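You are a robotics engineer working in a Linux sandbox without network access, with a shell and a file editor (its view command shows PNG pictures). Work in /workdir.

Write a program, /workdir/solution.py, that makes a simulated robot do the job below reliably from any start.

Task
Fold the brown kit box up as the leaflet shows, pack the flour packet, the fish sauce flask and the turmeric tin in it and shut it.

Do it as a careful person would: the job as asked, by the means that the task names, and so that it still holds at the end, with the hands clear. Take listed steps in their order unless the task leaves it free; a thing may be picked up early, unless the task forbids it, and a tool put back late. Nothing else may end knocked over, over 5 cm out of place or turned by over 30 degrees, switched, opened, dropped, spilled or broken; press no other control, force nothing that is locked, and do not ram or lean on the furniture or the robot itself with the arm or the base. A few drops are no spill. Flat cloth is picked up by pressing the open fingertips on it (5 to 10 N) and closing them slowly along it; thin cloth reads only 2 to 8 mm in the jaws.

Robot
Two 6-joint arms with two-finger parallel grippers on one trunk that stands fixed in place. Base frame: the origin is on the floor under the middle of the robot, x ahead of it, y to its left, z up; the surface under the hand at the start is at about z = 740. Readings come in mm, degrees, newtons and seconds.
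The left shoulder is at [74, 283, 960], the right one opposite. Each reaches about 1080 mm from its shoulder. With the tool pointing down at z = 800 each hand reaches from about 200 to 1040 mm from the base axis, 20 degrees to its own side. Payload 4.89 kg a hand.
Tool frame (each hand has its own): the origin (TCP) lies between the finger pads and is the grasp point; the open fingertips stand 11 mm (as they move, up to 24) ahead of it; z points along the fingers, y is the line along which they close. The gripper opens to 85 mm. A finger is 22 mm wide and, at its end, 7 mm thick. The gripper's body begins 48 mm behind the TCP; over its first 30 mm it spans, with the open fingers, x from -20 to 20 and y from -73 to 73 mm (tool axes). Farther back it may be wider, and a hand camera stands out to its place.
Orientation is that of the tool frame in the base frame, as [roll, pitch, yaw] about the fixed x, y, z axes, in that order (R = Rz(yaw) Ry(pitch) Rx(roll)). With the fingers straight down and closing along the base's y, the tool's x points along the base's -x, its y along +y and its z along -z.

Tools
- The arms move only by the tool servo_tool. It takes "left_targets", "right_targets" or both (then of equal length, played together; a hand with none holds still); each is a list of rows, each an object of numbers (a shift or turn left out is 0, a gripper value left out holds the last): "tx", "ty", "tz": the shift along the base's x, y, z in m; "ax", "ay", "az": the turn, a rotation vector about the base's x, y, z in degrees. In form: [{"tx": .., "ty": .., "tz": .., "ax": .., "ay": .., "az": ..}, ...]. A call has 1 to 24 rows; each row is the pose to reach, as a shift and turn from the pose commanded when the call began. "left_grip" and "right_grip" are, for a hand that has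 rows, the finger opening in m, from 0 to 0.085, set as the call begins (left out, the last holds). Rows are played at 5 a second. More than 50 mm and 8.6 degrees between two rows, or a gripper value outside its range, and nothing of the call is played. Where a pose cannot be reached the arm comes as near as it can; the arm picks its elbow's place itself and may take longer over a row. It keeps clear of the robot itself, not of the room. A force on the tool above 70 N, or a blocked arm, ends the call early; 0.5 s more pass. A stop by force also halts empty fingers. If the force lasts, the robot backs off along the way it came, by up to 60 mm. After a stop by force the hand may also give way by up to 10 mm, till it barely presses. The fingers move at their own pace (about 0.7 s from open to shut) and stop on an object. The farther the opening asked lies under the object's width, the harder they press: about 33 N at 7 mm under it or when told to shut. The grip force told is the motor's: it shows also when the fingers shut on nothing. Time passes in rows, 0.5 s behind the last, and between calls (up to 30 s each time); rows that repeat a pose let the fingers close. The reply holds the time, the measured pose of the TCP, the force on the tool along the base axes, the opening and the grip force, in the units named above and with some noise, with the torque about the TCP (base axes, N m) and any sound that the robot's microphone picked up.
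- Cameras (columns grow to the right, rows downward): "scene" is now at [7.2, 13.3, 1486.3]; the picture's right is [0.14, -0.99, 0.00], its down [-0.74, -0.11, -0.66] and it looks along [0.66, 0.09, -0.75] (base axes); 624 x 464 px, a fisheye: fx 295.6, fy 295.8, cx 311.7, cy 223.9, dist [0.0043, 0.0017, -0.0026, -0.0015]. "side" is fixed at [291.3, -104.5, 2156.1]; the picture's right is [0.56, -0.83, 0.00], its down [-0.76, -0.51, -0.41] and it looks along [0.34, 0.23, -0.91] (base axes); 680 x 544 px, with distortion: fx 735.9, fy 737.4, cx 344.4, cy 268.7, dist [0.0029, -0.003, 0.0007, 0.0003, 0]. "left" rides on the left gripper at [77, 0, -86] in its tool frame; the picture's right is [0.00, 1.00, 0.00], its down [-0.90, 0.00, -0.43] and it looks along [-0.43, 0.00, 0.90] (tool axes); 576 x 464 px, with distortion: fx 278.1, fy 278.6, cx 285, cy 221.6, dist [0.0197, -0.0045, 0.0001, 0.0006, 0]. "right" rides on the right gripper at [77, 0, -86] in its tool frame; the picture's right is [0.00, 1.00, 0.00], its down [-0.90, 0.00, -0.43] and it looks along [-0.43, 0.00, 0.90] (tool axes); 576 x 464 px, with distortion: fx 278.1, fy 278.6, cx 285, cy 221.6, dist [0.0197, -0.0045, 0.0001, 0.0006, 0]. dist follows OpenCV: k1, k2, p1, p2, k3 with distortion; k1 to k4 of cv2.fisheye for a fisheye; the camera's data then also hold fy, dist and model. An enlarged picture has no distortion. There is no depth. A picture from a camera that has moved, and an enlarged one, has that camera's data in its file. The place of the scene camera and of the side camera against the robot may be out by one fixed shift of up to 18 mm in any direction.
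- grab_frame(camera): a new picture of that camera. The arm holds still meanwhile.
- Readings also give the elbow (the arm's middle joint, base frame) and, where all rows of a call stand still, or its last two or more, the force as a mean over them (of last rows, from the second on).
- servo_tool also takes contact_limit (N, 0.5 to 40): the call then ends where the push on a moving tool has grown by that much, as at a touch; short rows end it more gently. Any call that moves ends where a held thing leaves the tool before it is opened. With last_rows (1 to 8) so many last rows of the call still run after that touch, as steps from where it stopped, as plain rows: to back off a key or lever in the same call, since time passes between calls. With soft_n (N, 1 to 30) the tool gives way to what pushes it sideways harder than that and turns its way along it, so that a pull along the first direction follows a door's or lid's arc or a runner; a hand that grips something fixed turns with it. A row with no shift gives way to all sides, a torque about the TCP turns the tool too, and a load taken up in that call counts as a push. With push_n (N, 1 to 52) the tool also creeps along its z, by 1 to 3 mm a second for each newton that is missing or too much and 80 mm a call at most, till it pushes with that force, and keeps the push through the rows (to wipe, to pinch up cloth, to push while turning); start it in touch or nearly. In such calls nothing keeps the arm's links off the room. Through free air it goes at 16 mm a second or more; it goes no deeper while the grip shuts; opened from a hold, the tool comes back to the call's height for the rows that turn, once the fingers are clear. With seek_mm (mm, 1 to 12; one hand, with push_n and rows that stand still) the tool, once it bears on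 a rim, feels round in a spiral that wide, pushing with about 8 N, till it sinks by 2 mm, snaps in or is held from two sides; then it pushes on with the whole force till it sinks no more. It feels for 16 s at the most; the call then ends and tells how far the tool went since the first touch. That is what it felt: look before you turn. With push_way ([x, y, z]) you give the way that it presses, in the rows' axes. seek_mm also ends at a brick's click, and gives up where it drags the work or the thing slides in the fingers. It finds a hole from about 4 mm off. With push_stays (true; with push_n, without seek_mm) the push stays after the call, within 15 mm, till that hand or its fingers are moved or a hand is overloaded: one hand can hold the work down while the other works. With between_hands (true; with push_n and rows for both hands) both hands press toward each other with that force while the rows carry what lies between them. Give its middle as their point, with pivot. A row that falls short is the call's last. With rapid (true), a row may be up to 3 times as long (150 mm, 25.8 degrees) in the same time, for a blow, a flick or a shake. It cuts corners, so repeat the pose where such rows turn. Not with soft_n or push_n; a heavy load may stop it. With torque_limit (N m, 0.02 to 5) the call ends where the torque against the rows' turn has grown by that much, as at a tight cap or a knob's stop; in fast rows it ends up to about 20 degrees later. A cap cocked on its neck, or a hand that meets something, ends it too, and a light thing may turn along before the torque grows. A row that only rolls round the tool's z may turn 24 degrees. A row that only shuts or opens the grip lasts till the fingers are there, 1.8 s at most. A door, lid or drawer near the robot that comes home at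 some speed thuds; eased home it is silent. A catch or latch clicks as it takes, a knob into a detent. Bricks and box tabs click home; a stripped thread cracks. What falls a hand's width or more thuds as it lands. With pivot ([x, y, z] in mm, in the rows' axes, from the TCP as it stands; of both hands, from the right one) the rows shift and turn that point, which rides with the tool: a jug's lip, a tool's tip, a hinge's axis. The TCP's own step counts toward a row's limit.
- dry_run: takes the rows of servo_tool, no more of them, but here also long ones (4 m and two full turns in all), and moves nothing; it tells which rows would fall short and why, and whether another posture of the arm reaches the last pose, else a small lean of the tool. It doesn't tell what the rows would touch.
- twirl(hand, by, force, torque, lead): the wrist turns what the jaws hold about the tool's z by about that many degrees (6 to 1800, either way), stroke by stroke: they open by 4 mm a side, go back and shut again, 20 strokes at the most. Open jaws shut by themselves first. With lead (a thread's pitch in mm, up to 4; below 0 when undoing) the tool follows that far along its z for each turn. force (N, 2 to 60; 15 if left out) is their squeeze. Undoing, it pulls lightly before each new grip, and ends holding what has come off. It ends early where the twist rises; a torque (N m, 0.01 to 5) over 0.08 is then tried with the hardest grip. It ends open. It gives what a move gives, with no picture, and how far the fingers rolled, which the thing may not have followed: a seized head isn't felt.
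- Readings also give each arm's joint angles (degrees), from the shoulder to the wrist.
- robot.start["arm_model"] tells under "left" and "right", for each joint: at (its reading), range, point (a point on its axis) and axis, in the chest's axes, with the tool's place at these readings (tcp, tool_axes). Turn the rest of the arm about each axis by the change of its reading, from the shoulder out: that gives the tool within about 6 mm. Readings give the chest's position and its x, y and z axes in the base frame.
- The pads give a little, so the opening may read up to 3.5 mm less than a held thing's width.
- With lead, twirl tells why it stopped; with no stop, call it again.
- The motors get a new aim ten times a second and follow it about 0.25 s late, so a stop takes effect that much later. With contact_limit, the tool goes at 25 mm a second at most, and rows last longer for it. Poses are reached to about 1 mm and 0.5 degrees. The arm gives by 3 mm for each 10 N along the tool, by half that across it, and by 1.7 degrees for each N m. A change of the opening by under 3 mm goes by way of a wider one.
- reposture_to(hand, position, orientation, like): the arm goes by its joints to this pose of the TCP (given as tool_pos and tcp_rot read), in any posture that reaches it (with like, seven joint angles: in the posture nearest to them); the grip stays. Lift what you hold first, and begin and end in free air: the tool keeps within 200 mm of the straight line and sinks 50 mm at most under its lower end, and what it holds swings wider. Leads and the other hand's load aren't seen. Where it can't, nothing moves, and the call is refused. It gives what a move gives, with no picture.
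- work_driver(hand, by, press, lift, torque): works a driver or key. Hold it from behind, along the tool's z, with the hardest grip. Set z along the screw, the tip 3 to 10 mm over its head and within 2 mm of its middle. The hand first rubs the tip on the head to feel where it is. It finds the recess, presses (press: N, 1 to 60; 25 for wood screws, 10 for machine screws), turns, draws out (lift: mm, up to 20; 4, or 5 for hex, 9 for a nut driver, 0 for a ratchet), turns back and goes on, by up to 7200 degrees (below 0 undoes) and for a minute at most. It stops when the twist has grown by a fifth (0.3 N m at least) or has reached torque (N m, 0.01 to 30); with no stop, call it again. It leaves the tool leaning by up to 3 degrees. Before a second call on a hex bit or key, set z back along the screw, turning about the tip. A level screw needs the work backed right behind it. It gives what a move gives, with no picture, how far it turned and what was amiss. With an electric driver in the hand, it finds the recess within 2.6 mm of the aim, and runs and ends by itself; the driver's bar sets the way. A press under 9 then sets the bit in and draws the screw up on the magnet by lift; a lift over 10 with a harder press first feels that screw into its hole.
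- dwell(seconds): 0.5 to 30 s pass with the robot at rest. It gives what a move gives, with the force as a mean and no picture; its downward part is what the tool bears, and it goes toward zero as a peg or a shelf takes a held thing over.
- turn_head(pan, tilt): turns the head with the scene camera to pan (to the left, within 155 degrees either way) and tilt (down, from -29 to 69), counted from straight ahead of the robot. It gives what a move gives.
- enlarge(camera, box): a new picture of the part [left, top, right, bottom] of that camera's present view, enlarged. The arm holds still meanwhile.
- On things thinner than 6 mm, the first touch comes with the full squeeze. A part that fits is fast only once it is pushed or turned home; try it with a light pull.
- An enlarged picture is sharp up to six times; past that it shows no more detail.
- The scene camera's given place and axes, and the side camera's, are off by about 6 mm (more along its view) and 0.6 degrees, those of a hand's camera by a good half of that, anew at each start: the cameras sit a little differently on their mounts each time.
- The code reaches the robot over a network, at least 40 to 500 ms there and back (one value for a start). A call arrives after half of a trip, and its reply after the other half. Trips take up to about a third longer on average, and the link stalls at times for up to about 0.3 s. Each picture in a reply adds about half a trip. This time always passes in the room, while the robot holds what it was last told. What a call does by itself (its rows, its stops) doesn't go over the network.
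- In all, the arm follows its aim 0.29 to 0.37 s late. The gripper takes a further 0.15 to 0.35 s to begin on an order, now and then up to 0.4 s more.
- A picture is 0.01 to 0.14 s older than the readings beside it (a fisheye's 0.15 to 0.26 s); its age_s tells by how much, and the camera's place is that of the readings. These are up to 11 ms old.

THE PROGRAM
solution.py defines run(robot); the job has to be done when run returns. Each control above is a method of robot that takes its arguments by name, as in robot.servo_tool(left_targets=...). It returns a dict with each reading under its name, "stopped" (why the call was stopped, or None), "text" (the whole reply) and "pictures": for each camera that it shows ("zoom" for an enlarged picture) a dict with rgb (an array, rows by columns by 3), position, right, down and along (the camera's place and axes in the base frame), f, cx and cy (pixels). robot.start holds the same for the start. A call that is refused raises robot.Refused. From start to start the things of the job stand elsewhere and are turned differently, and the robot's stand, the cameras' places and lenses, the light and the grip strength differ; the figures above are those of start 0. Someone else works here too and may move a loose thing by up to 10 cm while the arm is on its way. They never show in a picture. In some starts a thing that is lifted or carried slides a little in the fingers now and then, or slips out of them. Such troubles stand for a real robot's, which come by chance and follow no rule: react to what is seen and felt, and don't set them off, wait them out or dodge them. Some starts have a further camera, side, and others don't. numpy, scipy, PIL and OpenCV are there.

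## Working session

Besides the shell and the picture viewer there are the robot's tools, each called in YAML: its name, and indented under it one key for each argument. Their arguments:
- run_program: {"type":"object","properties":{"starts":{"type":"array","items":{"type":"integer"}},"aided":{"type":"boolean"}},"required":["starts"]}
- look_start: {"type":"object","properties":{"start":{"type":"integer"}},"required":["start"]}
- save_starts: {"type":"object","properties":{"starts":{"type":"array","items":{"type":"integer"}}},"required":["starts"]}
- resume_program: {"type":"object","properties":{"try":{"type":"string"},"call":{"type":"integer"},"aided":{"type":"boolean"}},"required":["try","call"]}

Start 0 reads:
time: 0.0
left_tool_pos: [577.8, 339.6, 1060.1]
left_tcp_rot: [-180.0, 0.0, 180.0]
left_force: [0.1, -0.6, 0.9]
left_moment: [0.03, -0.01, -0.01]
left_gripper_width: 84.9
left_grasp_force: 0.0
left_joint angles: [-6.0, 3.1, 0.0, 99.0, 102.1, 90.0, -6.0]
left_elbow: [83.2, 415.5, 1387.1]
right_tool_pos: [534.2, -169.5, 1057.7]
right_tcp_rot: [180.0, 0.0, 180.0]
right_force: [0.5, 0.1, 0.3]
right_moment: [-0.01, -0.02, 0.01]
right_gripper_width: 85.3
right_grasp_force: 0.0
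right_joint angles: [13.4, 4.9, 0.0, 97.4, 102.3, 90.0, 13.4]
right_elbow: [95.3, -405.2, 1381.9]
chest position: [0.0, 0.1, 960.0]
chest axes: [[1.0, 0.0, 0.0], [0.0, 1.0, 0.0], [0.0, 0.0, 1.0]]
head pan, tilt: [8.1, 48.5]
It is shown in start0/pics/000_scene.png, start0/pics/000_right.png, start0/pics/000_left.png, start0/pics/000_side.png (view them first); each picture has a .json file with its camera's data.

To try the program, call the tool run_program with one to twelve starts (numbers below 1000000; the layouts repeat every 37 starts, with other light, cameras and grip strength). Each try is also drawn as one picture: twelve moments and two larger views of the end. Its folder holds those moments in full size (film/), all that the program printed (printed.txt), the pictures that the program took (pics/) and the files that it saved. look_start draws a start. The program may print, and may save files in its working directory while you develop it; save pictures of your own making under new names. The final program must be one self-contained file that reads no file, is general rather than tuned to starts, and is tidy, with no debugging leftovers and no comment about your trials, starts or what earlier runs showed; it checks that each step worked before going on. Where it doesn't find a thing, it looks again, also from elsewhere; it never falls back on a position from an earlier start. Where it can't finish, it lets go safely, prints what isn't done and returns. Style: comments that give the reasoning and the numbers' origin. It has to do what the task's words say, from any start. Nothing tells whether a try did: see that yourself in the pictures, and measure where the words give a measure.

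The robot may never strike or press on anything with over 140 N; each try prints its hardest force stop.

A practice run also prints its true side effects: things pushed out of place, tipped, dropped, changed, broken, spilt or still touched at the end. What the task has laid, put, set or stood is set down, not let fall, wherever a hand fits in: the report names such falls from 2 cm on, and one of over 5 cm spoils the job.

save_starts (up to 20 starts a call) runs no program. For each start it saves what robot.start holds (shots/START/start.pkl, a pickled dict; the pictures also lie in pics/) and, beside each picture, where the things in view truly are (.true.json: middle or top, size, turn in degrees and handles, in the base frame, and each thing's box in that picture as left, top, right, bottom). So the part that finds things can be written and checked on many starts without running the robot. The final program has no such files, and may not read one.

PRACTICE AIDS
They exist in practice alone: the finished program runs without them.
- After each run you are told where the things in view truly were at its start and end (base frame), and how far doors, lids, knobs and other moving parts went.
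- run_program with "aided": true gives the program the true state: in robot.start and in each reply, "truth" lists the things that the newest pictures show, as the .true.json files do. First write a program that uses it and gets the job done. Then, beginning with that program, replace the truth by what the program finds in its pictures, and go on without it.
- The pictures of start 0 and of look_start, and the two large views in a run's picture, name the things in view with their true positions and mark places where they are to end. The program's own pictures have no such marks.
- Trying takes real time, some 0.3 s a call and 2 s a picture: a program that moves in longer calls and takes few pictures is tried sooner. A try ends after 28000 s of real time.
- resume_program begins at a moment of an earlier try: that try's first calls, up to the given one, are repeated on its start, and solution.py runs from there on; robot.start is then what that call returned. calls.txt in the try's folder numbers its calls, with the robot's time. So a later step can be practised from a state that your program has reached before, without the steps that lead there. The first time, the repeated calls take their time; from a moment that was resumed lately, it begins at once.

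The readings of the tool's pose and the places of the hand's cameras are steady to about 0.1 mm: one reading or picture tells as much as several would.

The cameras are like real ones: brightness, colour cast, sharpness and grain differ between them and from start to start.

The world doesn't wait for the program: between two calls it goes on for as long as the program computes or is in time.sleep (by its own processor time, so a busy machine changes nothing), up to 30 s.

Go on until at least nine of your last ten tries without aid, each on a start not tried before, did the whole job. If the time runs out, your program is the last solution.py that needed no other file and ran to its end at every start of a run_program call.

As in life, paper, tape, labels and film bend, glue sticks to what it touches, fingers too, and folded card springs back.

```bash
cd /workdir; ls -laR . | head -50; cat start0/pics/*.json; nproc; free -g; python3 -V
```

```text
.:
total 16
drwxr-xr-x  4 agent agent 4096 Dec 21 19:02 .
drwxr-xr-x 22 root  root  4096 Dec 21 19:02 ..
drwxr-xr-x  2 agent agent 4096 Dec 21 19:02 pics
drwxr-xr-x  3 agent agent 4096 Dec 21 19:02 start0

./pics:
total 8
drwxr-xr-x 2 agent agent 4096 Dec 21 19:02 .
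drwxr-xr-x 4 agent agent 4096 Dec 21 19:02 ..

./start0:
total 12
drwxr-xr-x 3 agent agent 4096 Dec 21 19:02 .
drwxr-xr-x 4 agent agent 4096 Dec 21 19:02 ..
drwxr-xr-x 2 agent agent 4096 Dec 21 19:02 pics

./start0/pics:
total 1492
drwxr-xr-x 2 agent agent   4096 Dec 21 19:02 .
drwxr-xr-x 3 agent agent   4096 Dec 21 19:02 ..
-rw-r--r-- 1 agent agent    272 Jan  1  1970 000_left.json
-rw-r--r-- 1 agent agent 322432 Jan  1  1970 000_left.png
-rw-r--r-- 1 agent agent    269 Jan  1  1970 000_right.json
-rw-r--r-- 1 agent agent 317768 Jan  1  1970 000_right.png
-rw-r--r-- 1 agent agent    266 Jan  1  1970 000_scene.json
-rw-r--r-- 1 agent agent 363360 Jan  1  1970 000_scene.png
-rw-r--r-- 1 agent agent    272 Jan  1  1970 000_side.json
-rw-r--r-- 1 agent agent 495448 Jan  1  1970 000_side.png
{"position": [502.3, 339.1, 1145.9], "right": [0.0004, 1.0, -0.0006], "down": [0.9029, -0.0001, 0.4301], "along": [0.4301, -0.0007, -0.9029], "f": 278.1, "cx": 285.0, "cy": 221.6, "fy": 278.6, "dist": [0.0197, -0.0045, 0.0001, 0.0006, 0], "model": "radial", "age_s": 0.04}{"position": [457.8, -168.9, 1144.3], "right": [0.0007, 1.0, -0.0008], "down": [0.9029, -0.0003, 0.43], "along": [0.43, -0.001, -0.9029], "f": 278.1, "cx": 285.0, "cy": 221.6, "fy": 278.6, "dist": [0.0197, -0.0045, 0.0001, 0.0006, 0], "model": "radial", "age_s": 0.043}{"position": [7.2, 13.3, 1486.3], "right": [0.1413, -0.99, 0.0], "down": [-0.7414, -0.1058, -0.6626], "along": [0.656, 0.0936, -0.749], "f": 295.6, "cx": 311.7, "cy": 223.9, "fy": 295.8, "dist": [0.0043, 0.0017, -0.0026, -0.0015], "model": "fisheye", "age_s": 0.194}{"position": [291.3, -104.5, 2156.1], "right": [0.5593, -0.8289, 0.0], "down": [-0.7565, -0.5104, -0.409], "along": [0.339, 0.2287, -0.9126], "f": 735.9, "cx": 344.4, "cy": 268.7, "fy": 737.4, "dist":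 [0.0029, -0.003, 0.0007, 0.0003, 0], "model": "radial", "age_s": 0.086}2
               total        used        free      shared  buff/cache   available
Mem:               3           0           3           0           0           3
Swap:              0           0           0
Python 3.13.15
```

View /workdir/start0/pics/000_scene.png

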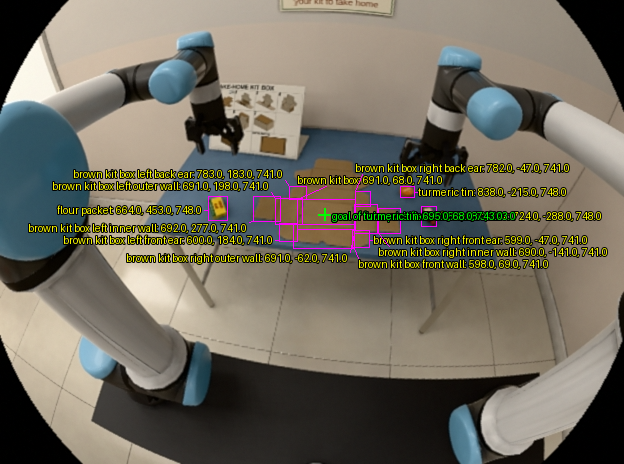

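View /workdir/start0/pics/000_right.png

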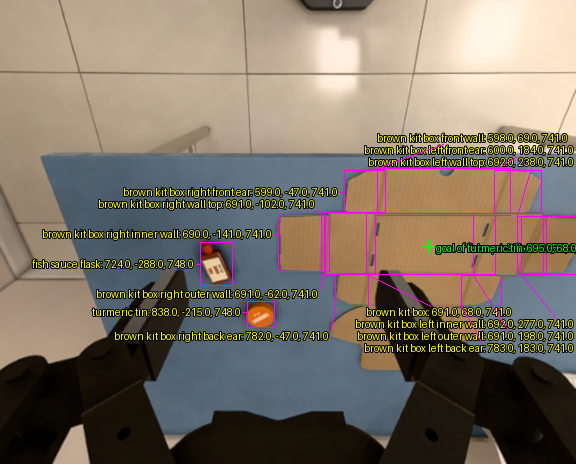

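View /workdir/start0/pics/000_left.png

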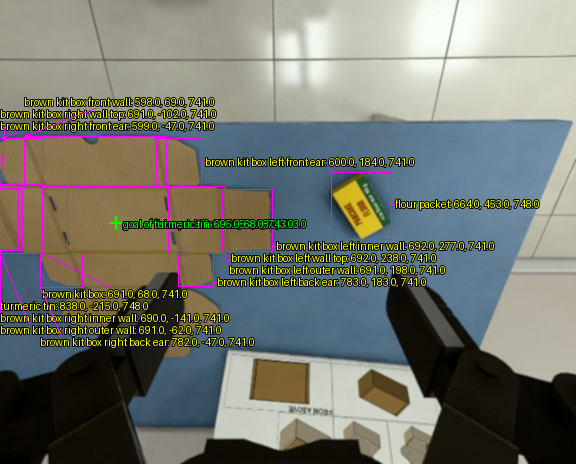

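View /workdir/start0/pics/000_side.png

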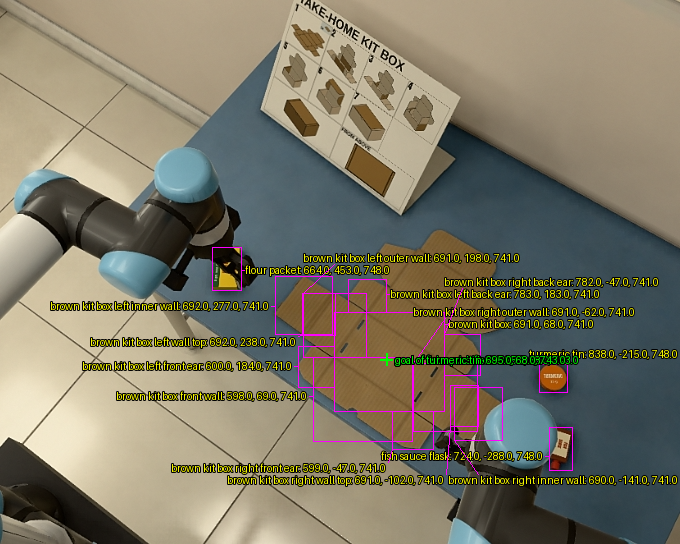

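save_starts:
  starts: [0,1,2,3,4,5,6,7,8,9,10,11,12,13,14,15,16,17,18,19]

```text
shots/0: start.pkl, pics/000_scene.true.json, pics/000_right.true.json, pics/000_left.true.json, pics/000_side.true.json
shots/1: start.pkl, pics/000_scene.true.json, pics/000_right.true.json, pics/000_left.true.json, pics/000_side.true.json
shots/2: start.pkl, pics/000_scene.true.json, pics/000_right.true.json, pics/000_left.true.json, pics/000_side.true.json
shots/3: start.pkl, pics/000_scene.true.json, pics/000_right.true.json, pics/000_left.true.json, pics/000_side.true.json
shots/4: start.pkl, pics/000_scene.true.json, pics/000_right.true.json, pics/000_left.true.json, pics/000_side.true.json
shots/5: start.pkl, pics/000_scene.true.json, pics/000_right.true.json, pics/000_left.true.json, pics/000_side.true.json
shots/6: start.pkl, pics/000_scene.true.json, pics/000_right.true.json, pics/000_left.true.json, pics/000_side.true.json
shots/7: start.pkl, pics/000_scene.true.json, pics/000_right.true.json, pics/000_left.true.json, pics/000_side.true.json
shots/8: start.pkl, pics/000_scene.true.json, pics/000_right.true.json, pics/000_left.true.json, pics/000_side.true.json
shots/9: start.pkl, pics/000_scene.true.json, pics/000_right.true.json, pics/000_left.true.json, pics/000_side.true.json
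shots/10: start.pkl, pics/000_scene.true.json, pics/000_right.true.json, pics/000_left.true.json, pics/000_side.true.json
shots/11: start.pkl, pics/000_scene.true.json, pics/000_right.true.json, pics/000_left.true.json, pics/000_side.true.json
shots/12: start.pkl, pics/000_scene.true.json, pics/000_right.true.json, pics/000_left.true.json, pics/000_side.true.json
shots/13: start.pkl, pics/000_scene.true.json, pics/000_right.true.json, pics/000_left.true.json, pics/000_side.true.json
shots/14: start.pkl, pics/000_scene.true.json, pics/000_right.true.json, pics/000_left.true.json, pics/000_side.true.json
shots/15: start.pkl, pics/000_scene.true.json, pics/000_right.true.json, pics/000_left.true.json, pics/000_side.true.json
shots/16: start.pkl, pics/000_scene.true.json, pics/000_right.true.json, pics/000_left.true.json, pics/000_side.true.json
shots/17: start.pkl, pics/000_scene.true.json, pics/000_right.true.json, pics/000_left.true.json, pics/000_side.true.json
shots/18: start.pkl, pics/000_scene.true.json, pics/000_right.true.json, pics/000_left.true.json, pics/000_side.true.json
shots/19: start.pkl, pics/000_scene.true.json, pics/000_right.true.json, pics/000_left.true.json, pics/000_side.true.json
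```

save_starts:
  starts: [20,21,22,23,24,25,26,27,28,29,30,31,32,33,34,35,36]

```text
shots/20: start.pkl, pics/000_scene.true.json, pics/000_right.true.json, pics/000_left.true.json, pics/000_side.true.json
shots/21: start.pkl, pics/000_scene.true.json, pics/000_right.true.json, pics/000_left.true.json, pics/000_side.true.json
shots/22: start.pkl, pics/000_scene.true.json, pics/000_right.true.json, pics/000_left.true.json, pics/000_side.true.json
shots/23: start.pkl, pics/000_scene.true.json, pics/000_right.true.json, pics/000_left.true.json, pics/000_side.true.json
shots/24: start.pkl, pics/000_scene.true.json, pics/000_right.true.json, pics/000_left.true.json, pics/000_side.true.json
shots/25: start.pkl, pics/000_scene.true.json, pics/000_right.true.json, pics/000_left.true.json, pics/000_side.true.json
shots/26: start.pkl, pics/000_scene.true.json, pics/000_right.true.json, pics/000_left.true.json, pics/000_side.true.json
shots/27: start.pkl, pics/000_scene.true.json, pics/000_right.true.json, pics/000_left.true.json, pics/000_side.true.json
shots/28: start.pkl, pics/000_scene.true.json, pics/000_right.true.json, pics/000_left.true.json, pics/000_side.true.json
shots/29: start.pkl, pics/000_scene.true.json, pics/000_right.true.json, pics/000_left.true.json, pics/000_side.true.json
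shots/30: start.pkl, pics/000_scene.true.json, pics/000_right.true.json, pics/000_left.true.json, pics/000_side.true.json
shots/31: start.pkl, pics/000_scene.true.json, pics/000_right.true.json, pics/000_left.true.json, pics/000_side.true.json
shots/32: start.pkl, pics/000_scene.true.json, pics/000_right.true.json, pics/000_left.true.json, pics/000_side.true.json
shots/33: start.pkl, pics/000_scene.true.json, pics/000_right.true.json, pics/000_left.true.json, pics/000_side.true.json
shots/34: start.pkl, pics/000_scene.true.json, pics/000_right.true.json, pics/000_left.true.json, pics/000_side.true.json
shots/35: start.pkl, pics/000_scene.true.json, pics/000_right.true.json, pics/000_left.true.json, pics/000_side.true.json
shots/36: start.pkl, pics/000_scene.true.json, pics/000_right.true.json, pics/000_left.true.json, pics/000_side.true.json
```

```bash
cd /workdir; ls -R shots/0 shots/1; cat shots/0/pics/000_side.true.json; echo; python3 -c "
import pickle
d=pickle.load(open('shots/0/start.pkl','rb'))
for k,v in d.items():
    if k=='pictures':
        for c,p in v.items(): print(c,{kk:(vv.shape if kk=='rgb' else vv) for kk,vv in p.items()})
    else: print(k,':',v)
"
```

```text
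shots/0:
pics
start.pkl

shots/0/pics:
000_left.json
000_left.png
000_left.true.json
000_right.json
000_right.png
000_right.true.json
000_scene.json
000_scene.png
000_scene.true.json
000_side.json
000_side.png
000_side.true.json

shots/1:
pics
start.pkl

shots/1/pics:
000_left.json
000_left.png
000_left.true.json
000_right.json
000_right.png
000_right.true.json
000_scene.json
000_scene.png
000_scene.true.json
000_side.json
000_side.png
000_side.true.json
{"time_s": 0.0, "things": [{"name": "brown kit box", "centre": [691.0, 68.0, 741.0], "size": [186.0, 113.0, 3.0], "yaw": -90.0, "tilt": 0, "foot_top_z": [740.0, 743.0], "box": [334, 312, 444, 411]}, {"name": "flour packet", "centre": [664.0, 453.0, 748.0], "size": [90.0, 52.0, 17.0], "yaw": -146.0, "tilt": 0, "foot_top_z": [740.0, 757.0], "box": [212, 247, 241, 290]}, {"name": "brown kit box inside", "top": [695.0, 68.0, 743.0], "size": [142.0, 86.0], "yaw": -90.0}, {"name": "fish sauce flask", "centre": [724.0, -288.0, 748.0], "size": [78.0, 36.0, 16.0], "yaw": -164.0, "tilt": 0, "foot_top_z": [740.0, 756.0], "box": [549, 427, 572, 470]}, {"name": "turmeric tin", "centre": [838.0, -215.0, 748.0], "size": [51.0, 51.0, 16.0], "yaw": -55.0, "tilt": 0, "foot_top_z": [740.0, 756.0], "box": [539, 364, 567, 392]}, {"name": "brown kit box left inner wall", "centre": [692.0, 277.0, 741.0], "handles": [[692.0, 306.0, 741.0]], "moves": "turns", "axis": [1.0, 0.0, 0.0], "pivot": [692.0, 241.0, 741.0], "now": 0.0, "shut_open": [90.0, 0.0], "box": [275, 276, 332, 334]}, {"name": "brown kit box right front ear", "centre": [599.0, -47.0, 741.0], "handles": [[603.0, -66.0, 741.0]], "moves": "turns", "axis": [-1.0, 0.0, 0.0], "pivot": [597.0, -21.0, 741.0], "now": -0.0, "shut_open": [90.0, 0.0], "box": [392, 411, 433, 449]}, {"name": "brown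 kit box left wall top", "centre": [692.0, 238.0, 741.0], "moves": "turns", "axis": [1.0, 0.0, 0.0], "pivot": [692.0, 235.0, 741.0], "now": 0.0, "shut_open": [90.0, 0.0], "box": [302, 293, 335, 335]}, {"name": "brown kit box right inner wall", "centre": [690.0, -141.0, 741.0], "handles": [[690.0, -169.0, 741.0]], "moves": "turns", "axis": [-1.0, 0.0, 0.0], "pivot": [691.0, -105.0, 741.0], "now": 0.0, "shut_open": [90.0, 0.0], "box": [454, 387, 502, 440]}, {"name": "brown kit box left front ear", "centre": [600.0, 184.0, 741.0], "handles": [[604.0, 203.0, 741.0]], "moves": "turns", "axis": [1.0, 0.0, 0.0], "pivot": [598.0, 158.0, 741.0], "now": -0.0, "shut_open": [90.0, 0.0], "box": [298, 346, 334, 387]}, {"name": "brown kit box right wall top", "centre": [691.0, -102.0, 741.0], "moves": "turns", "axis": [-1.0, 0.0, 0.0], "pivot": [691.0, -98.0, 741.0], "now": 0.0, "shut_open": [90.0, 0.0], "box": [450, 385, 478, 426]}, {"name": "brown kit box left outer wall", "centre": [691.0, 198.0, 741.0], "moves": "turns", "axis": [1.0, 0.0, 0.0], "pivot": [691.0, 162.0, 741.0], "now": -0.0, "shut_open": [90.0, 0.0], "box": [303, 293, 366, 357]}, {"name": "brown kit box right outer wall", "centre": [691.0, -62.0, 741.0], "moves": "turns", "axis": [-1.0, 0.0, 0.0], "pivot": [691.0, -25.0, 741.0], "now": -0.0, "shut_open": [90.0, 0.0], "box": [413, 363, 477, 431]}, {"name": "brown kit box front wall", "centre": [598.0, 69.0, 741.0], "moves": "turns", "axis": [0.0, 1.0, 0.0], "pivot": [635.0, 68.0, 741.0], "now": -0.0, "shut_open": [90.0, 0.0], "box": [313, 357, 412, 441]}, {"name": "brown kit box left back ear", "centre": [783.0, 183.0, 741.0], "handles": [[779.0, 202.0, 741.0]], "moves": "turns", "axis": [1.0, 0.0, 0.0], "pivot": [785.0, 158.0, 741.0], "now": 0.0, "shut_open": [90.0,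 0.0], "box": [348, 279, 386, 312]}, {"name": "brown kit box right back ear", "centre": [782.0, -47.0, 741.0], "handles": [[778.0, -66.0, 741.0]], "moves": "turns", "axis": [-1.0, 0.0, 0.0], "pivot": [785.0, -22.0, 741.0], "now": 0.0, "shut_open": [90.0, 0.0], "box": [444, 334, 480, 375]}]}
stopped : None
text : time: 0.0
left_tool_pos: [577.8, 339.6, 1060.1]
left_tcp_rot: [-180.0, 0.0, 180.0]
left_force: [0.1, -0.6, 0.9]
left_moment: [0.03, -0.01, -0.01]
left_gripper_width: 84.9
left_grasp_force: 0.0
left_joint angles: [-6.0, 3.1, 0.0, 99.0, 102.1, 90.0, -6.0]
left_elbow: [83.2, 415.5, 1387.1]
right_tool_pos: [534.2, -169.5, 1057.7]
right_tcp_rot: [180.0, 0.0, 180.0]
right_force: [0.5, 0.1, 0.3]
right_moment: [-0.01, -0.02, 0.01]
right_gripper_width: 85.3
right_grasp_force: 0.0
right_joint angles: [13.4, 4.9, 0.0, 97.4, 102.3, 90.0, 13.4]
right_elbow: [95.3, -405.2, 1381.9]
chest position: [0.0, 0.1, 960.0]
chest axes: [[1.0, 0.0, 0.0], [0.0, 1.0, 0.0], [0.0, 0.0, 1.0]]
head pan, tilt: [8.1, 48.5]
time : 0.0
left_tool_pos : [577.8, 339.6, 1060.1]
left_tcp_rot : [-180.0, 0.0, 180.0]
left_force : [0.1, -0.6, 0.9]
left_moment : [0.03, -0.01, -0.01]
left_gripper_width : 84.9
left_grasp_force : 0.0
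left_joint angles : [-6.0, 3.1, 0.0, 99.0, 102.1, 90.0, -6.0]
left_elbow : [83.2, 415.5, 1387.1]
right_tool_pos : [534.2, -169.5, 1057.7]
right_tcp_rot : [180.0, 0.0, 180.0]
right_force : [0.5, 0.1, 0.3]
right_moment : [-0.01, -0.02, 0.01]
right_gripper_width : 85.3
right_grasp_force : 0.0
right_joint angles : [13.4, 4.9, 0.0, 97.4, 102.3, 90.0, 13.4]
right_elbow : [95.3, -405.2, 1381.9]
chest position : [0.0, 0.1, 960.0]
chest axes : [[1.0, 0.0, 0.0], [0.0, 1.0, 0.0], [0.0, 0.0, 1.0]]
head pan, tilt : [8.1, 48.5]
scene {'position': array([   7.2,   13.3, 1486.3]), 'right': array([ 0.1413, -0.99  ,  0.    ]), 'down': array([-0.7414, -0.1058, -0.6626]), 'along': array([ 0.656 ,  0.0936, -0.749 ]), 'f': 295.6, 'cx': 311.7, 'cy': 223.9, 'fy': 295.8, 'dist': array([ 0.0043,  0.0017, -0.0026, -0.0015]), 'model': 'fisheye', 'age_s': 0.194, 'rgb': (464, 624, 3)}
right {'position': array([ 457.8, -168.9, 1144.3]), 'right': array([ 7.e-04,  1.e+00, -8.e-04]), 'down': array([ 9.029e-01, -3.000e-04,  4.300e-01]), 'along': array([ 0.43  , -0.001 , -0.9029]), 'f': 278.1, 'cx': 285.0, 'cy': 221.6, 'fy': 278.6, 'dist': array([ 0.0197, -0.0045,  0.0001,  0.0006,  0.    ]), 'model': 'radial', 'age_s': 0.043, 'rgb': (464, 576, 3)}
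left {'position': array([ 502.3,  339.1, 1145.9]), 'right': array([ 4.e-04,  1.e+00, -6.e-04]), 'down': array([ 9.029e-01, -1.000e-04,  4.301e-01]), 'along': array([ 4.301e-01, -7.000e-04, -9.029e-01]), 'f': 278.1, 'cx': 285.0, 'cy': 221.6, 'fy': 278.6, 'dist': array([ 0.0197, -0.0045,  0.0001,  0.0006,  0.    ]), 'model': 'radial', 'age_s': 0.04, 'rgb': (464, 576, 3)}
side {'position': array([ 291.3, -104.5, 2156.1]), 'right': array([ 0.5593, -0.8289,  0.    ]), 'down': array([-0.7565, -0.5104, -0.409 ]), 'along': array([ 0.339 ,  0.2287, -0.9126]), 'f': 735.9, 'cx': 344.4, 'cy': 268.7, 'fy': 737.4, 'dist': array([ 0.0029, -0.003 ,  0.0007,  0.0003,  0.    ]), 'model': 'radial', 'age_s': 0.086, 'rgb': (544, 680, 3)}
arm_model : {'left': {'at': [-6.0, 3.13, 0.0, 98.98, 102.11, 90.0, -6.0], 'range': [[-170.0, 170.0], [-95.0, 112.0], [0.0, 0.0], [2.0, 164.0], [-66.0, 273.0], [-170.0, 170.0], [-175.0, 175.0]], 'point': [[60.0, 420.0, 0.0], [74.4, 282.8, 0.0], [74.4, 282.8, 0.0], [83.8, 415.5, 424.4], [465.0, 455.5, 342.1], [478.3, 329.2, 342.1], [577.7, 339.6, 242.2]], 'axis': [[0.0, 0.0, -1.0], [-0.1045, 0.9945, 0.0], [0.0, 0.0, 0.0], [-0.1045, 0.9945, 0.0], [0.1045, -0.9945, 0.0], [0.9945, 0.1045, 0.0001], [-0.0001, 0.0, 1.0]], 'slides': [False, False, False, False, False, False, False], 'tcp': [577.7, 339.6, 100.1], 'tool_axes': [[-1.0, 0.0, -0.0001], [0.0, 1.0, 0.0], [0.0001, 0.0, -1.0]]}, 'right': {'at': [13.38, 4.93, 0.0, 97.41, 102.34, 90.0, 13.38], 'range': [[-170.0, 170.0], [-95.0, 112.0], [0.0, 0.0], [2.0, 164.0], [-66.0, 273.0], [-170.0, 170.0], [-175.0, 175.0]], 'point': [[60.0, -420.0, 0.0], [28.1, -285.7, 0.0], [28.1, -285.7, 0.0], [93.9, -404.7, 423.4], [466.4, -316.1, 339.7], [437.0, -192.5, 339.7], [534.3, -169.4, 239.7]], 'axis': [[0.0, 0.0, 1.0], [-0.2315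, 0.9728, 0.0], [0.0, 0.0, 0.0], [-0.2315, 0.9728, 0.0], [0.2315, -0.9728, 0.0], [-0.9728, -0.2315, -0.0001], [0.0001, 0.0, -1.0]], 'slides': [False, False, False, False, False, False, False], 'tcp': [534.3, -169.4, 97.6], 'tool_axes': [[-1.0, 0.0, -0.0001], [0.0, 1.0, 0.0], [0.0001, 0.0, -1.0]]}}
```

```bash
cd /workdir; mkdir -p tools; cat > tools/summ.py <<'E'
import json,pickle,glob,os
for s in range(37):
    T={}
    for f in glob.glob(f'shots/{s}/pics/*.true.json'):
        for t in json.load(open(f))['things']: T[t['name']]=t
    d=pickle.load(open(f'shots/{s}/start.pkl','rb'))
    b=T['brown kit box']
    print(s,b['centre'],b['size'],b['yaw'],T.get('brown kit box inside',{}).get('size'),'|',*[(n[:5],T[n]['centre'],T[n]['size'],T[n]['yaw']) for n in ('flour packet','fish sauce flask','turmeric tin') if n in T], 'side' in d['pictures'])
    o=[n for n in T if not n.startswith('brown') and n not in ('flour packet','fish sauce flask','turmeric tin')]
    if o: print('    ',o)
E
python3 tools/summ.py; python3 -c "
import json,glob
T={}
for f in glob.glob('shots/0/pics/*.true.json'):
    for t in json.load(open(f))['things']: T[t['name']]=t
for k,t in T.items(): print(t)
"
```

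```text
0 [691.0, 68.0, 741.0] [186.0, 113.0, 3.0] -90.0 [142.0, 86.0] | ('flour', [664.0, 453.0, 748.0], [90.0, 52.0, 17.0], -146.0) ('fish ', [724.0, -288.0, 748.0], [78.0, 36.0, 16.0], -164.0) ('turme', [838.0, -215.0, 748.0], [51.0, 51.0, 16.0], -55.0) True
1 [728.0, -111.0, 741.0] [186.0, 113.0, 3.0] -114.0 [142.0, 86.0] | ('flour', [632.0, 251.0, 748.0], [90.0, 52.0, 17.0], -91.0) ('fish ', [748.0, -459.0, 748.0], [78.0, 36.0, 16.0], -99.0) ('turme', [645.0, -488.0, 748.0], [51.0, 51.0, 16.0], 11.0) True
2 [772.0, -40.0, 741.0] [186.0, 113.0, 3.0] 159.0 [142.0, 86.0] | ('flour', [694.0, 364.0, 748.0], [90.0, 52.0, 17.0], 14.0) ('fish ', [717.0, -399.0, 748.0], [78.0, 36.0, 16.0], -32.0) ('turme', [545.0, -389.0, 748.0], [51.0, 51.0, 16.0], -103.0) True
3 [651.0, -37.0, 741.0] [186.0, 113.0, 3.0] -110.0 [142.0, 86.0] | ('flour', [734.0, 324.0, 748.0], [90.0, 52.0, 17.0], 14.0) ('fish ', [623.0, -345.0, 748.0], [78.0, 36.0, 16.0], -62.0) ('turme', [832.0, -438.0, 748.0], [51.0, 51.0, 16.0], -107.0) True
4 [562.0, -107.0, 741.0] [186.0, 113.0, 3.0] -71.0 [142.0, 86.0] | ('flour', [536.0, 290.0, 748.0], [90.0, 52.0, 17.0], 142.0) ('fish ', [684.0, -463.0, 748.0], [78.0, 36.0, 16.0], -80.0) ('turme', [495.0, -440.0, 748.0], [51.0, 51.0, 16.0], 108.0) True
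5 [637.0, 2.0, 741.0] [186.0, 113.0, 3.0] -88.0 [142.0, 86.0] | ('flour', [553.0, 376.0, 748.0], [90.0, 52.0, 17.0], -142.0) ('fish ', [561.0, -411.0, 748.0], [78.0, 36.0, 16.0], -67.0) ('turme', [752.0, -293.0, 748.0], [51.0, 51.0, 16.0], 117.0) True
     ['leaflet']
6 [731.0, -97.0, 741.0] [186.0, 113.0, 3.0] -71.0 [142.0, 86.0] | ('flour', [783.0, 387.0, 748.0], [90.0, 52.0, 17.0], -134.0) ('fish ', [979.0, -298.0, 748.0], [78.0, 36.0, 16.0], -42.0) ('turme', [607.0, -398.0, 748.0], [51.0, 51.0, 16.0], 106.0) True
7 [675.0, 50.0, 741.0] [186.0, 113.0, 3.0] -92.0 [142.0, 86.0] | ('flour', [696.0, 412.0, 748.0], [90.0, 52.0, 17.0], 164.0) ('fish ', [664.0, -269.0, 748.0], [78.0, 36.0, 16.0], 15.0) ('turme', [766.0, -353.0, 748.0], [51.0, 51.0, 16.0], -24.0) True
8 [722.0, -7.0, 741.0] [186.0, 113.0, 3.0] -100.0 [142.0, 86.0] | ('flour', [560.0, 313.0, 748.0], [90.0, 52.0, 17.0], -123.0) ('fish ', [513.0, -45.0, 748.0], [78.0, 36.0, 16.0], 138.0) ('turme', [648.0, -309.0, 748.0], [51.0, 51.0, 16.0], -114.0) True
9 [671.0, -39.0, 741.0] [186.0, 113.0, 3.0] -106.0 [142.0, 86.0] | ('flour', [690.0, 348.0, 748.0], [90.0, 52.0, 17.0], 76.0) ('fish ', [700.0, -330.0, 748.0], [78.0, 36.0, 16.0], 148.0) ('turme', [804.0, -331.0, 748.0], [51.0, 51.0, 16.0], 123.0) True
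10 [625.0, -56.0, 741.0] [186.0, 113.0, 3.0] -113.0 [142.0, 86.0] | ('flour', [496.0, 237.0, 748.0], [90.0, 52.0, 17.0], 99.0) ('fish ', [586.0, -450.0, 748.0], [78.0, 36.0, 16.0], 29.0) ('turme', [458.0, -226.0, 748.0], [51.0, 51.0, 16.0], 4.0) True
11 [762.0, 129.0, 741.0] [186.0, 113.0, 3.0] 176.0 [142.0, 86.0] | ('flour', [619.0, 338.0, 748.0], [90.0, 52.0, 17.0], -52.0) ('fish ', [707.0, -290.0, 748.0], [78.0, 36.0, 16.0], -12.0) ('turme', [613.0, -393.0, 748.0], [51.0, 51.0, 16.0], -165.0) True
12 [579.0, 77.0, 741.0] [186.0, 113.0, 3.0] -124.0 [142.0, 86.0] | ('flour', [609.0, 313.0, 748.0], [90.0, 52.0, 17.0], -61.0) ('fish ', [630.0, -225.0, 748.0], [78.0, 36.0, 16.0], -20.0) ('turme', [667.0, -357.0, 748.0], [51.0, 51.0, 16.0], 38.0) True
13 [728.0, -101.0, 741.0] [186.0, 113.0, 3.0] -104.0 [142.0, 86.0] | ('flour', [682.0, 219.0, 748.0], [90.0, 52.0, 17.0], 115.0) ('fish ', [727.0, -374.0, 748.0], [78.0, 36.0, 16.0], 86.0) ('turme', [852.0, -446.0, 748.0], [51.0, 51.0, 16.0], 130.0) True
14 [580.0, 122.0, 741.0] [186.0, 113.0, 3.0] -99.0 [142.0, 86.0] | ('flour', [603.0, 480.0, 748.0], [90.0, 52.0, 17.0], -84.0) ('fish ', [715.0, -210.0, 748.0], [78.0, 36.0, 16.0], -25.0) ('turme', [591.0, -273.0, 748.0], [51.0, 51.0, 16.0], -12.0) True
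15 [554.0, -122.0, 741.0] [186.0, 113.0, 3.0] -59.0 [142.0, 86.0] | ('flour', [663.0, 307.0, 748.0], [90.0, 52.0, 17.0], 120.0) ('fish ', [717.0, -453.0, 748.0], [78.0, 36.0, 16.0], 44.0) ('turme', [503.0, -414.0, 748.0], [51.0, 51.0, 16.0], -169.0) True
16 [702.0, 45.0, 741.0] [186.0, 113.0, 3.0] -100.0 [142.0, 86.0] | ('flour', [692.0, 361.0, 748.0], [90.0, 52.0, 17.0], 75.0) ('fish ', [777.0, -261.0, 748.0], [78.0, 36.0, 16.0], 44.0) ('turme', [668.0, -346.0, 748.0], [51.0, 51.0, 16.0], 85.0) True
17 [696.0, -61.0, 741.0] [186.0, 113.0, 3.0] -118.0 [142.0, 86.0] | ('flour', [786.0, 357.0, 748.0], [90.0, 52.0, 17.0], 51.0) ('fish ', [705.0, -343.0, 748.0], [78.0, 36.0, 16.0], -115.0) ('turme', [893.0, -430.0, 748.0], [51.0, 51.0, 16.0], 37.0) True
18 [781.0, 13.0, 741.0] [186.0, 113.0, 3.0] 34.0 [142.0, 86.0] | ('flour', [653.0, 352.0, 748.0], [90.0, 52.0, 17.0], -94.0) ('fish ', [697.0, -293.0, 748.0], [78.0, 36.0, 16.0], 180.0) ('turme', [688.0, -389.0, 748.0], [51.0, 51.0, 16.0], 36.0) True
19 [608.0, -6.0, 741.0] [186.0, 113.0, 3.0] -116.0 [142.0, 86.0] | ('flour', [616.0, 316.0, 748.0], [90.0, 52.0, 17.0], -30.0) ('fish ', [635.0, -371.0, 748.0], [78.0, 36.0, 16.0], -113.0) ('turme', [629.0, -258.0, 748.0], [51.0, 51.0, 16.0], 49.0) True
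20 [642.0, 98.0, 741.0] [186.0, 113.0, 3.0] -92.0 [142.0, 86.0] | ('flour', [607.0, 433.0, 748.0], [90.0, 52.0, 17.0], 167.0) ('fish ', [630.0, -241.0, 748.0], [78.0, 36.0, 16.0], 66.0) ('turme', [537.0, -135.0, 748.0], [51.0, 51.0, 16.0], -127.0) True
21 [720.0, -209.0, 741.0] [186.0, 113.0, 3.0] -11.0 [142.0, 86.0] | ('flour', [583.0, 88.0, 748.0], [90.0, 52.0, 17.0], -152.0) ('fish ', [539.0, -368.0, 748.0], [78.0, 36.0, 16.0], 4.0) ('turme', [561.0, -497.0, 748.0], [51.0, 51.0, 16.0], 173.0) True
22 [676.0, -92.0, 741.0] [186.0, 113.0, 3.0] -10.0 [142.0, 86.0] | ('flour', [542.0, 251.0, 748.0], [90.0, 52.0, 17.0], 83.0) ('fish ', [631.0, -427.0, 748.0], [78.0, 36.0, 16.0], 92.0) ('turme', [554.0, -334.0, 748.0], [51.0, 51.0, 16.0], -26.0) True
23 [777.0, -18.0, 741.0] [186.0, 113.0, 3.0] 15.0 [142.0, 86.0] | ('flour', [604.0, 461.0, 748.0], [90.0, 52.0, 17.0], -64.0) ('fish ', [820.0, -284.0, 748.0], [78.0, 36.0, 16.0], 14.0) ('turme', [732.0, -361.0, 748.0], [51.0, 51.0, 16.0], -29.0) True
24 [715.0, 3.0, 741.0] [186.0, 113.0, 3.0] -121.0 [142.0, 86.0] | ('flour', [698.0, 221.0, 748.0], [90.0, 52.0, 17.0], 164.0) ('fish ', [880.0, -408.0, 748.0], [78.0, 36.0, 16.0], -143.0) ('turme', [644.0, -299.0, 748.0], [51.0, 51.0, 16.0], -162.0) True
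25 [714.0, 11.0, 741.0] [186.0, 113.0, 3.0] -76.0 [142.0, 86.0] | ('flour', [823.0, 502.0, 748.0], [90.0, 52.0, 17.0], -160.0) ('fish ', [904.0, -150.0, 748.0], [78.0, 36.0, 16.0], -111.0) ('turme', [654.0, -231.0, 748.0], [51.0, 51.0, 16.0], 12.0) True
26 [720.0, -74.0, 741.0] [186.0, 113.0, 3.0] -8.0 [142.0, 86.0] | ('flour', [497.0, 349.0, 748.0], [90.0, 52.0, 17.0], -76.0) ('fish ', [778.0, -294.0, 748.0], [78.0, 36.0, 16.0], -124.0) ('turme', [619.0, -420.0, 748.0], [51.0, 51.0, 16.0], 79.0) True
27 [737.0, -10.0, 741.0] [186.0, 113.0, 3.0] -96.0 [142.0, 86.0] | ('flour', [714.0, 413.0, 748.0], [90.0, 52.0, 17.0], 112.0) ('fish ', [565.0, -226.0, 748.0], [78.0, 36.0, 16.0], -109.0) ('turme', [497.0, -379.0, 748.0], [51.0, 51.0, 16.0], -161.0) True
28 [604.0, -33.0, 741.0] [186.0, 113.0, 3.0] -122.0 [142.0, 86.0] | ('flour', [569.0, 206.0, 748.0], [90.0, 52.0, 17.0], -133.0) ('fish ', [700.0, -370.0, 748.0], [78.0, 36.0, 16.0], -86.0) ('turme', [577.0, -309.0, 748.0], [51.0, 51.0, 16.0], -79.0) True
29 [609.0, 87.0, 741.0] [186.0, 113.0, 3.0] -103.0 [142.0, 86.0] | ('flour', [600.0, 396.0, 748.0], [90.0, 52.0, 17.0], 27.0) ('fish ', [858.0, -174.0, 748.0], [78.0, 36.0, 16.0], 27.0) ('turme', [553.0, -233.0, 748.0], [51.0, 51.0, 16.0], -82.0) True
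     ['leaflet']
30 [730.0, -148.0, 741.0] [186.0, 113.0, 3.0] 46.0 [142.0, 86.0] | ('flour', [655.0, 297.0, 748.0], [90.0, 52.0, 17.0], -29.0) ('fish ', [966.0, -269.0, 748.0], [78.0, 36.0, 16.0], -67.0) ('turme', [765.0, -387.0, 748.0], [51.0, 51.0, 16.0], 124.0) True
31 [616.0, -56.0, 741.0] [186.0, 113.0, 3.0] -64.0 [142.0, 86.0] | ('flour', [592.0, 231.0, 748.0], [90.0, 52.0, 17.0], -156.0) ('fish ', [669.0, -363.0, 748.0], [78.0, 36.0, 16.0], 131.0) ('turme', [604.0, -549.0, 748.0], [51.0, 51.0, 16.0], 106.0) True
32 [602.0, 85.0, 741.0] [186.0, 113.0, 3.0] -70.0 [142.0, 86.0] | ('flour', [699.0, 352.0, 748.0], [90.0, 52.0, 17.0], -86.0) ('fish ', [613.0, -220.0, 748.0], [78.0, 36.0, 16.0], -176.0) ('turme', [510.0, -187.0, 748.0], [51.0, 51.0, 16.0], 109.0) True
33 [708.0, -105.0, 741.0] [186.0, 113.0, 3.0] -32.0 [142.0, 86.0] | ('flour', [542.0, 193.0, 748.0], [90.0, 52.0, 17.0], -72.0) ('fish ', [556.0, -391.0, 748.0], [78.0, 36.0, 16.0], -73.0) ('turme', [512.0, -163.0, 748.0], [51.0, 51.0, 16.0], 135.0) True
34 [784.0, 107.0, 741.0] [186.0, 113.0, 3.0] -163.0 [142.0, 86.0] | ('flour', [690.0, 385.0, 748.0], [90.0, 52.0, 17.0], 105.0) ('fish ', [774.0, -328.0, 748.0], [78.0, 36.0, 16.0], -162.0) ('turme', [661.0, -181.0, 748.0], [51.0, 51.0, 16.0], 26.0) True
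35 [773.0, 151.0, 741.0] [186.0, 113.0, 3.0] -156.0 [142.0, 86.0] | ('flour', [747.0, 428.0, 748.0], [90.0, 52.0, 17.0], 177.0) ('fish ', [718.0, -230.0, 748.0], [78.0, 36.0, 16.0], 170.0) ('turme', [645.0, -136.0, 748.0], [51.0, 51.0, 16.0], 23.0) True
36 [783.0, -86.0, 741.0] [186.0, 113.0, 3.0] 11.0 [142.0, 86.0] | ('flour', [663.0, 437.0, 748.0], [90.0, 52.0, 17.0], -151.0) ('fish ', [740.0, -318.0, 748.0], [78.0, 36.0, 16.0], 131.0) ('turme', [602.0, -368.0, 748.0], [51.0, 51.0, 16.0], 173.0) True
{'name': 'brown kit box', 'centre': [691.0, 68.0, 741.0], 'size': [186.0, 113.0, 3.0], 'yaw': -90.0, 'tilt': 0, 'foot_top_z': [740.0, 743.0], 'box': [42, 186, 181, 253]}
{'name': 'flour packet', 'centre': [664.0, 453.0, 748.0], 'size': [90.0, 52.0, 17.0], 'yaw': -146.0, 'tilt': 0, 'foot_top_z': [740.0, 757.0], 'box': [331, 172, 391, 239]}
{'name': 'brown kit box inside', 'top': [695.0, 68.0, 743.0], 'size': [142.0, 86.0], 'yaw': -90.0}
{'name': 'fish sauce flask', 'centre': [724.0, -288.0, 748.0], 'size': [78.0, 36.0, 16.0], 'yaw': -164.0, 'tilt': 0, 'foot_top_z': [740.0, 756.0]}
{'name': 'turmeric tin', 'centre': [838.0, -215.0, 748.0], 'size': [51.0, 51.0, 16.0], 'yaw': -55.0, 'tilt': 0, 'foot_top_z': [740.0, 756.0], 'box': [-20, 285, -5, 312]}
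{'name': 'brown kit box left inner wall', 'centre': [692.0, 277.0, 741.0], 'handles': [[692.0, 306.0, 741.0]], 'moves': 'turns', 'axis': [1.0, 0.0, 0.0], 'pivot': [692.0, 241.0, 741.0], 'now': 0.0, 'shut_open': [90.0, 0.0], 'box': [222, 189, 272, 251]}
{'name': 'brown kit box right front ear', 'centre': [599.0, -47.0, 741.0], 'handles': [[603.0, -66.0, 741.0]], 'moves': 'turns', 'axis': [-1.0, 0.0, 0.0], 'pivot': [597.0, -21.0, 741.0], 'now': -0.0, 'shut_open': [90.0, 0.0], 'box': [-9, 138, 43, 184]}
{'name': 'brown kit box left wall top', 'centre': [692.0, 238.0, 741.0], 'moves': 'turns', 'axis': [1.0, 0.0, 0.0], 'pivot': [692.0, 235.0, 741.0], 'now': 0.0, 'shut_open': [90.0, 0.0], 'box': [217, 189, 227, 251]}
{'name': 'brown kit box right inner wall', 'centre': [690.0, -141.0, 741.0], 'handles': [[690.0, -169.0, 741.0]], 'moves': 'turns', 'axis': [-1.0, 0.0, 0.0], 'pivot': [691.0, -105.0, 741.0], 'now': 0.0, 'shut_open': [90.0, 0.0], 'box': [-20, 189, 18, 250]}
{'name': 'brown kit box left front ear', 'centre': [600.0, 184.0, 741.0], 'handles': [[604.0, 203.0, 741.0]], 'moves': 'turns', 'axis': [1.0, 0.0, 0.0], 'pivot': [598.0, 158.0, 741.0], 'now': -0.0, 'shut_open': [90.0, 0.0], 'box': [156, 138, 201, 186]}
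{'name': 'brown kit box right wall top', 'centre': [691.0, -102.0, 741.0], 'moves': 'turns', 'axis': [-1.0, 0.0, 0.0], 'pivot': [691.0, -98.0, 741.0], 'now': 0.0, 'shut_open': [90.0, 0.0], 'box': [-11, 188, 22, 250]}
{'name': 'brown kit box left outer wall', 'centre': [691.0, 198.0, 741.0], 'moves': 'turns', 'axis': [1.0, 0.0, 0.0], 'pivot': [691.0, 162.0, 741.0], 'now': -0.0, 'shut_open': [90.0, 0.0], 'box': [168, 186, 225, 253]}
{'name': 'brown kit box right outer wall', 'centre': [691.0, -62.0, 741.0], 'moves': 'turns', 'axis': [-1.0, 0.0, 0.0], 'pivot': [691.0, -25.0, 741.0], 'now': -0.0, 'shut_open': [90.0, 0.0], 'box': [-8, 185, 67, 253]}
{'name': 'brown kit box front wall', 'centre': [598.0, 69.0, 741.0], 'moves': 'turns', 'axis': [0.0, 1.0, 0.0], 'pivot': [635.0, 68.0, 741.0], 'now': -0.0, 'shut_open': [90.0, 0.0], 'box': [24, 136, 166, 187]}
{'name': 'brown kit box left back ear', 'centre': [783.0, 183.0, 741.0], 'handles': [[779.0, 202.0, 741.0]], 'moves': 'turns', 'axis': [1.0, 0.0, 0.0], 'pivot': [785.0, 158.0, 741.0], 'now': 0.0, 'shut_open': [90.0, 0.0], 'box': [178, 253, 213, 286]}
{'name': 'brown kit box right back ear', 'centre': [782.0, -47.0, 741.0], 'handles': [[778.0, -66.0, 741.0]], 'moves': 'turns', 'axis': [-1.0, 0.0, 0.0], 'pivot': [785.0, -22.0, 741.0], 'now': 0.0, 'shut_open': [90.0, 0.0], 'box': [40, 253, 82, 287]}
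```

```bash
cd /workdir; cat > tools/mont.py <<'E'
import sys,pickle,numpy as np,cv2
ims=[]
for s in range(37):
    d=pickle.load(open(f'shots/{s}/start.pkl','rb'))
    im=d['pictures']['scene']['rgb'][40:300,120:520]
    im=im.copy(); cv2.putText(im,str(s),(5,20),0,0.7,(255,0,0),2); ims.append(im)
for k in range(2):
    sub=ims[k*20:k*20+20]
    while len(sub)<20: sub.append(np.zeros_like(ims[0]))
    cv2.imwrite(f'pics/mont{k}.png',np.vstack([np.hstack(sub[i*4:i*4+4]) for i in range(5)])[:,:,::-1])
E
python3 tools/mont.py
```

```text
(no output)
```

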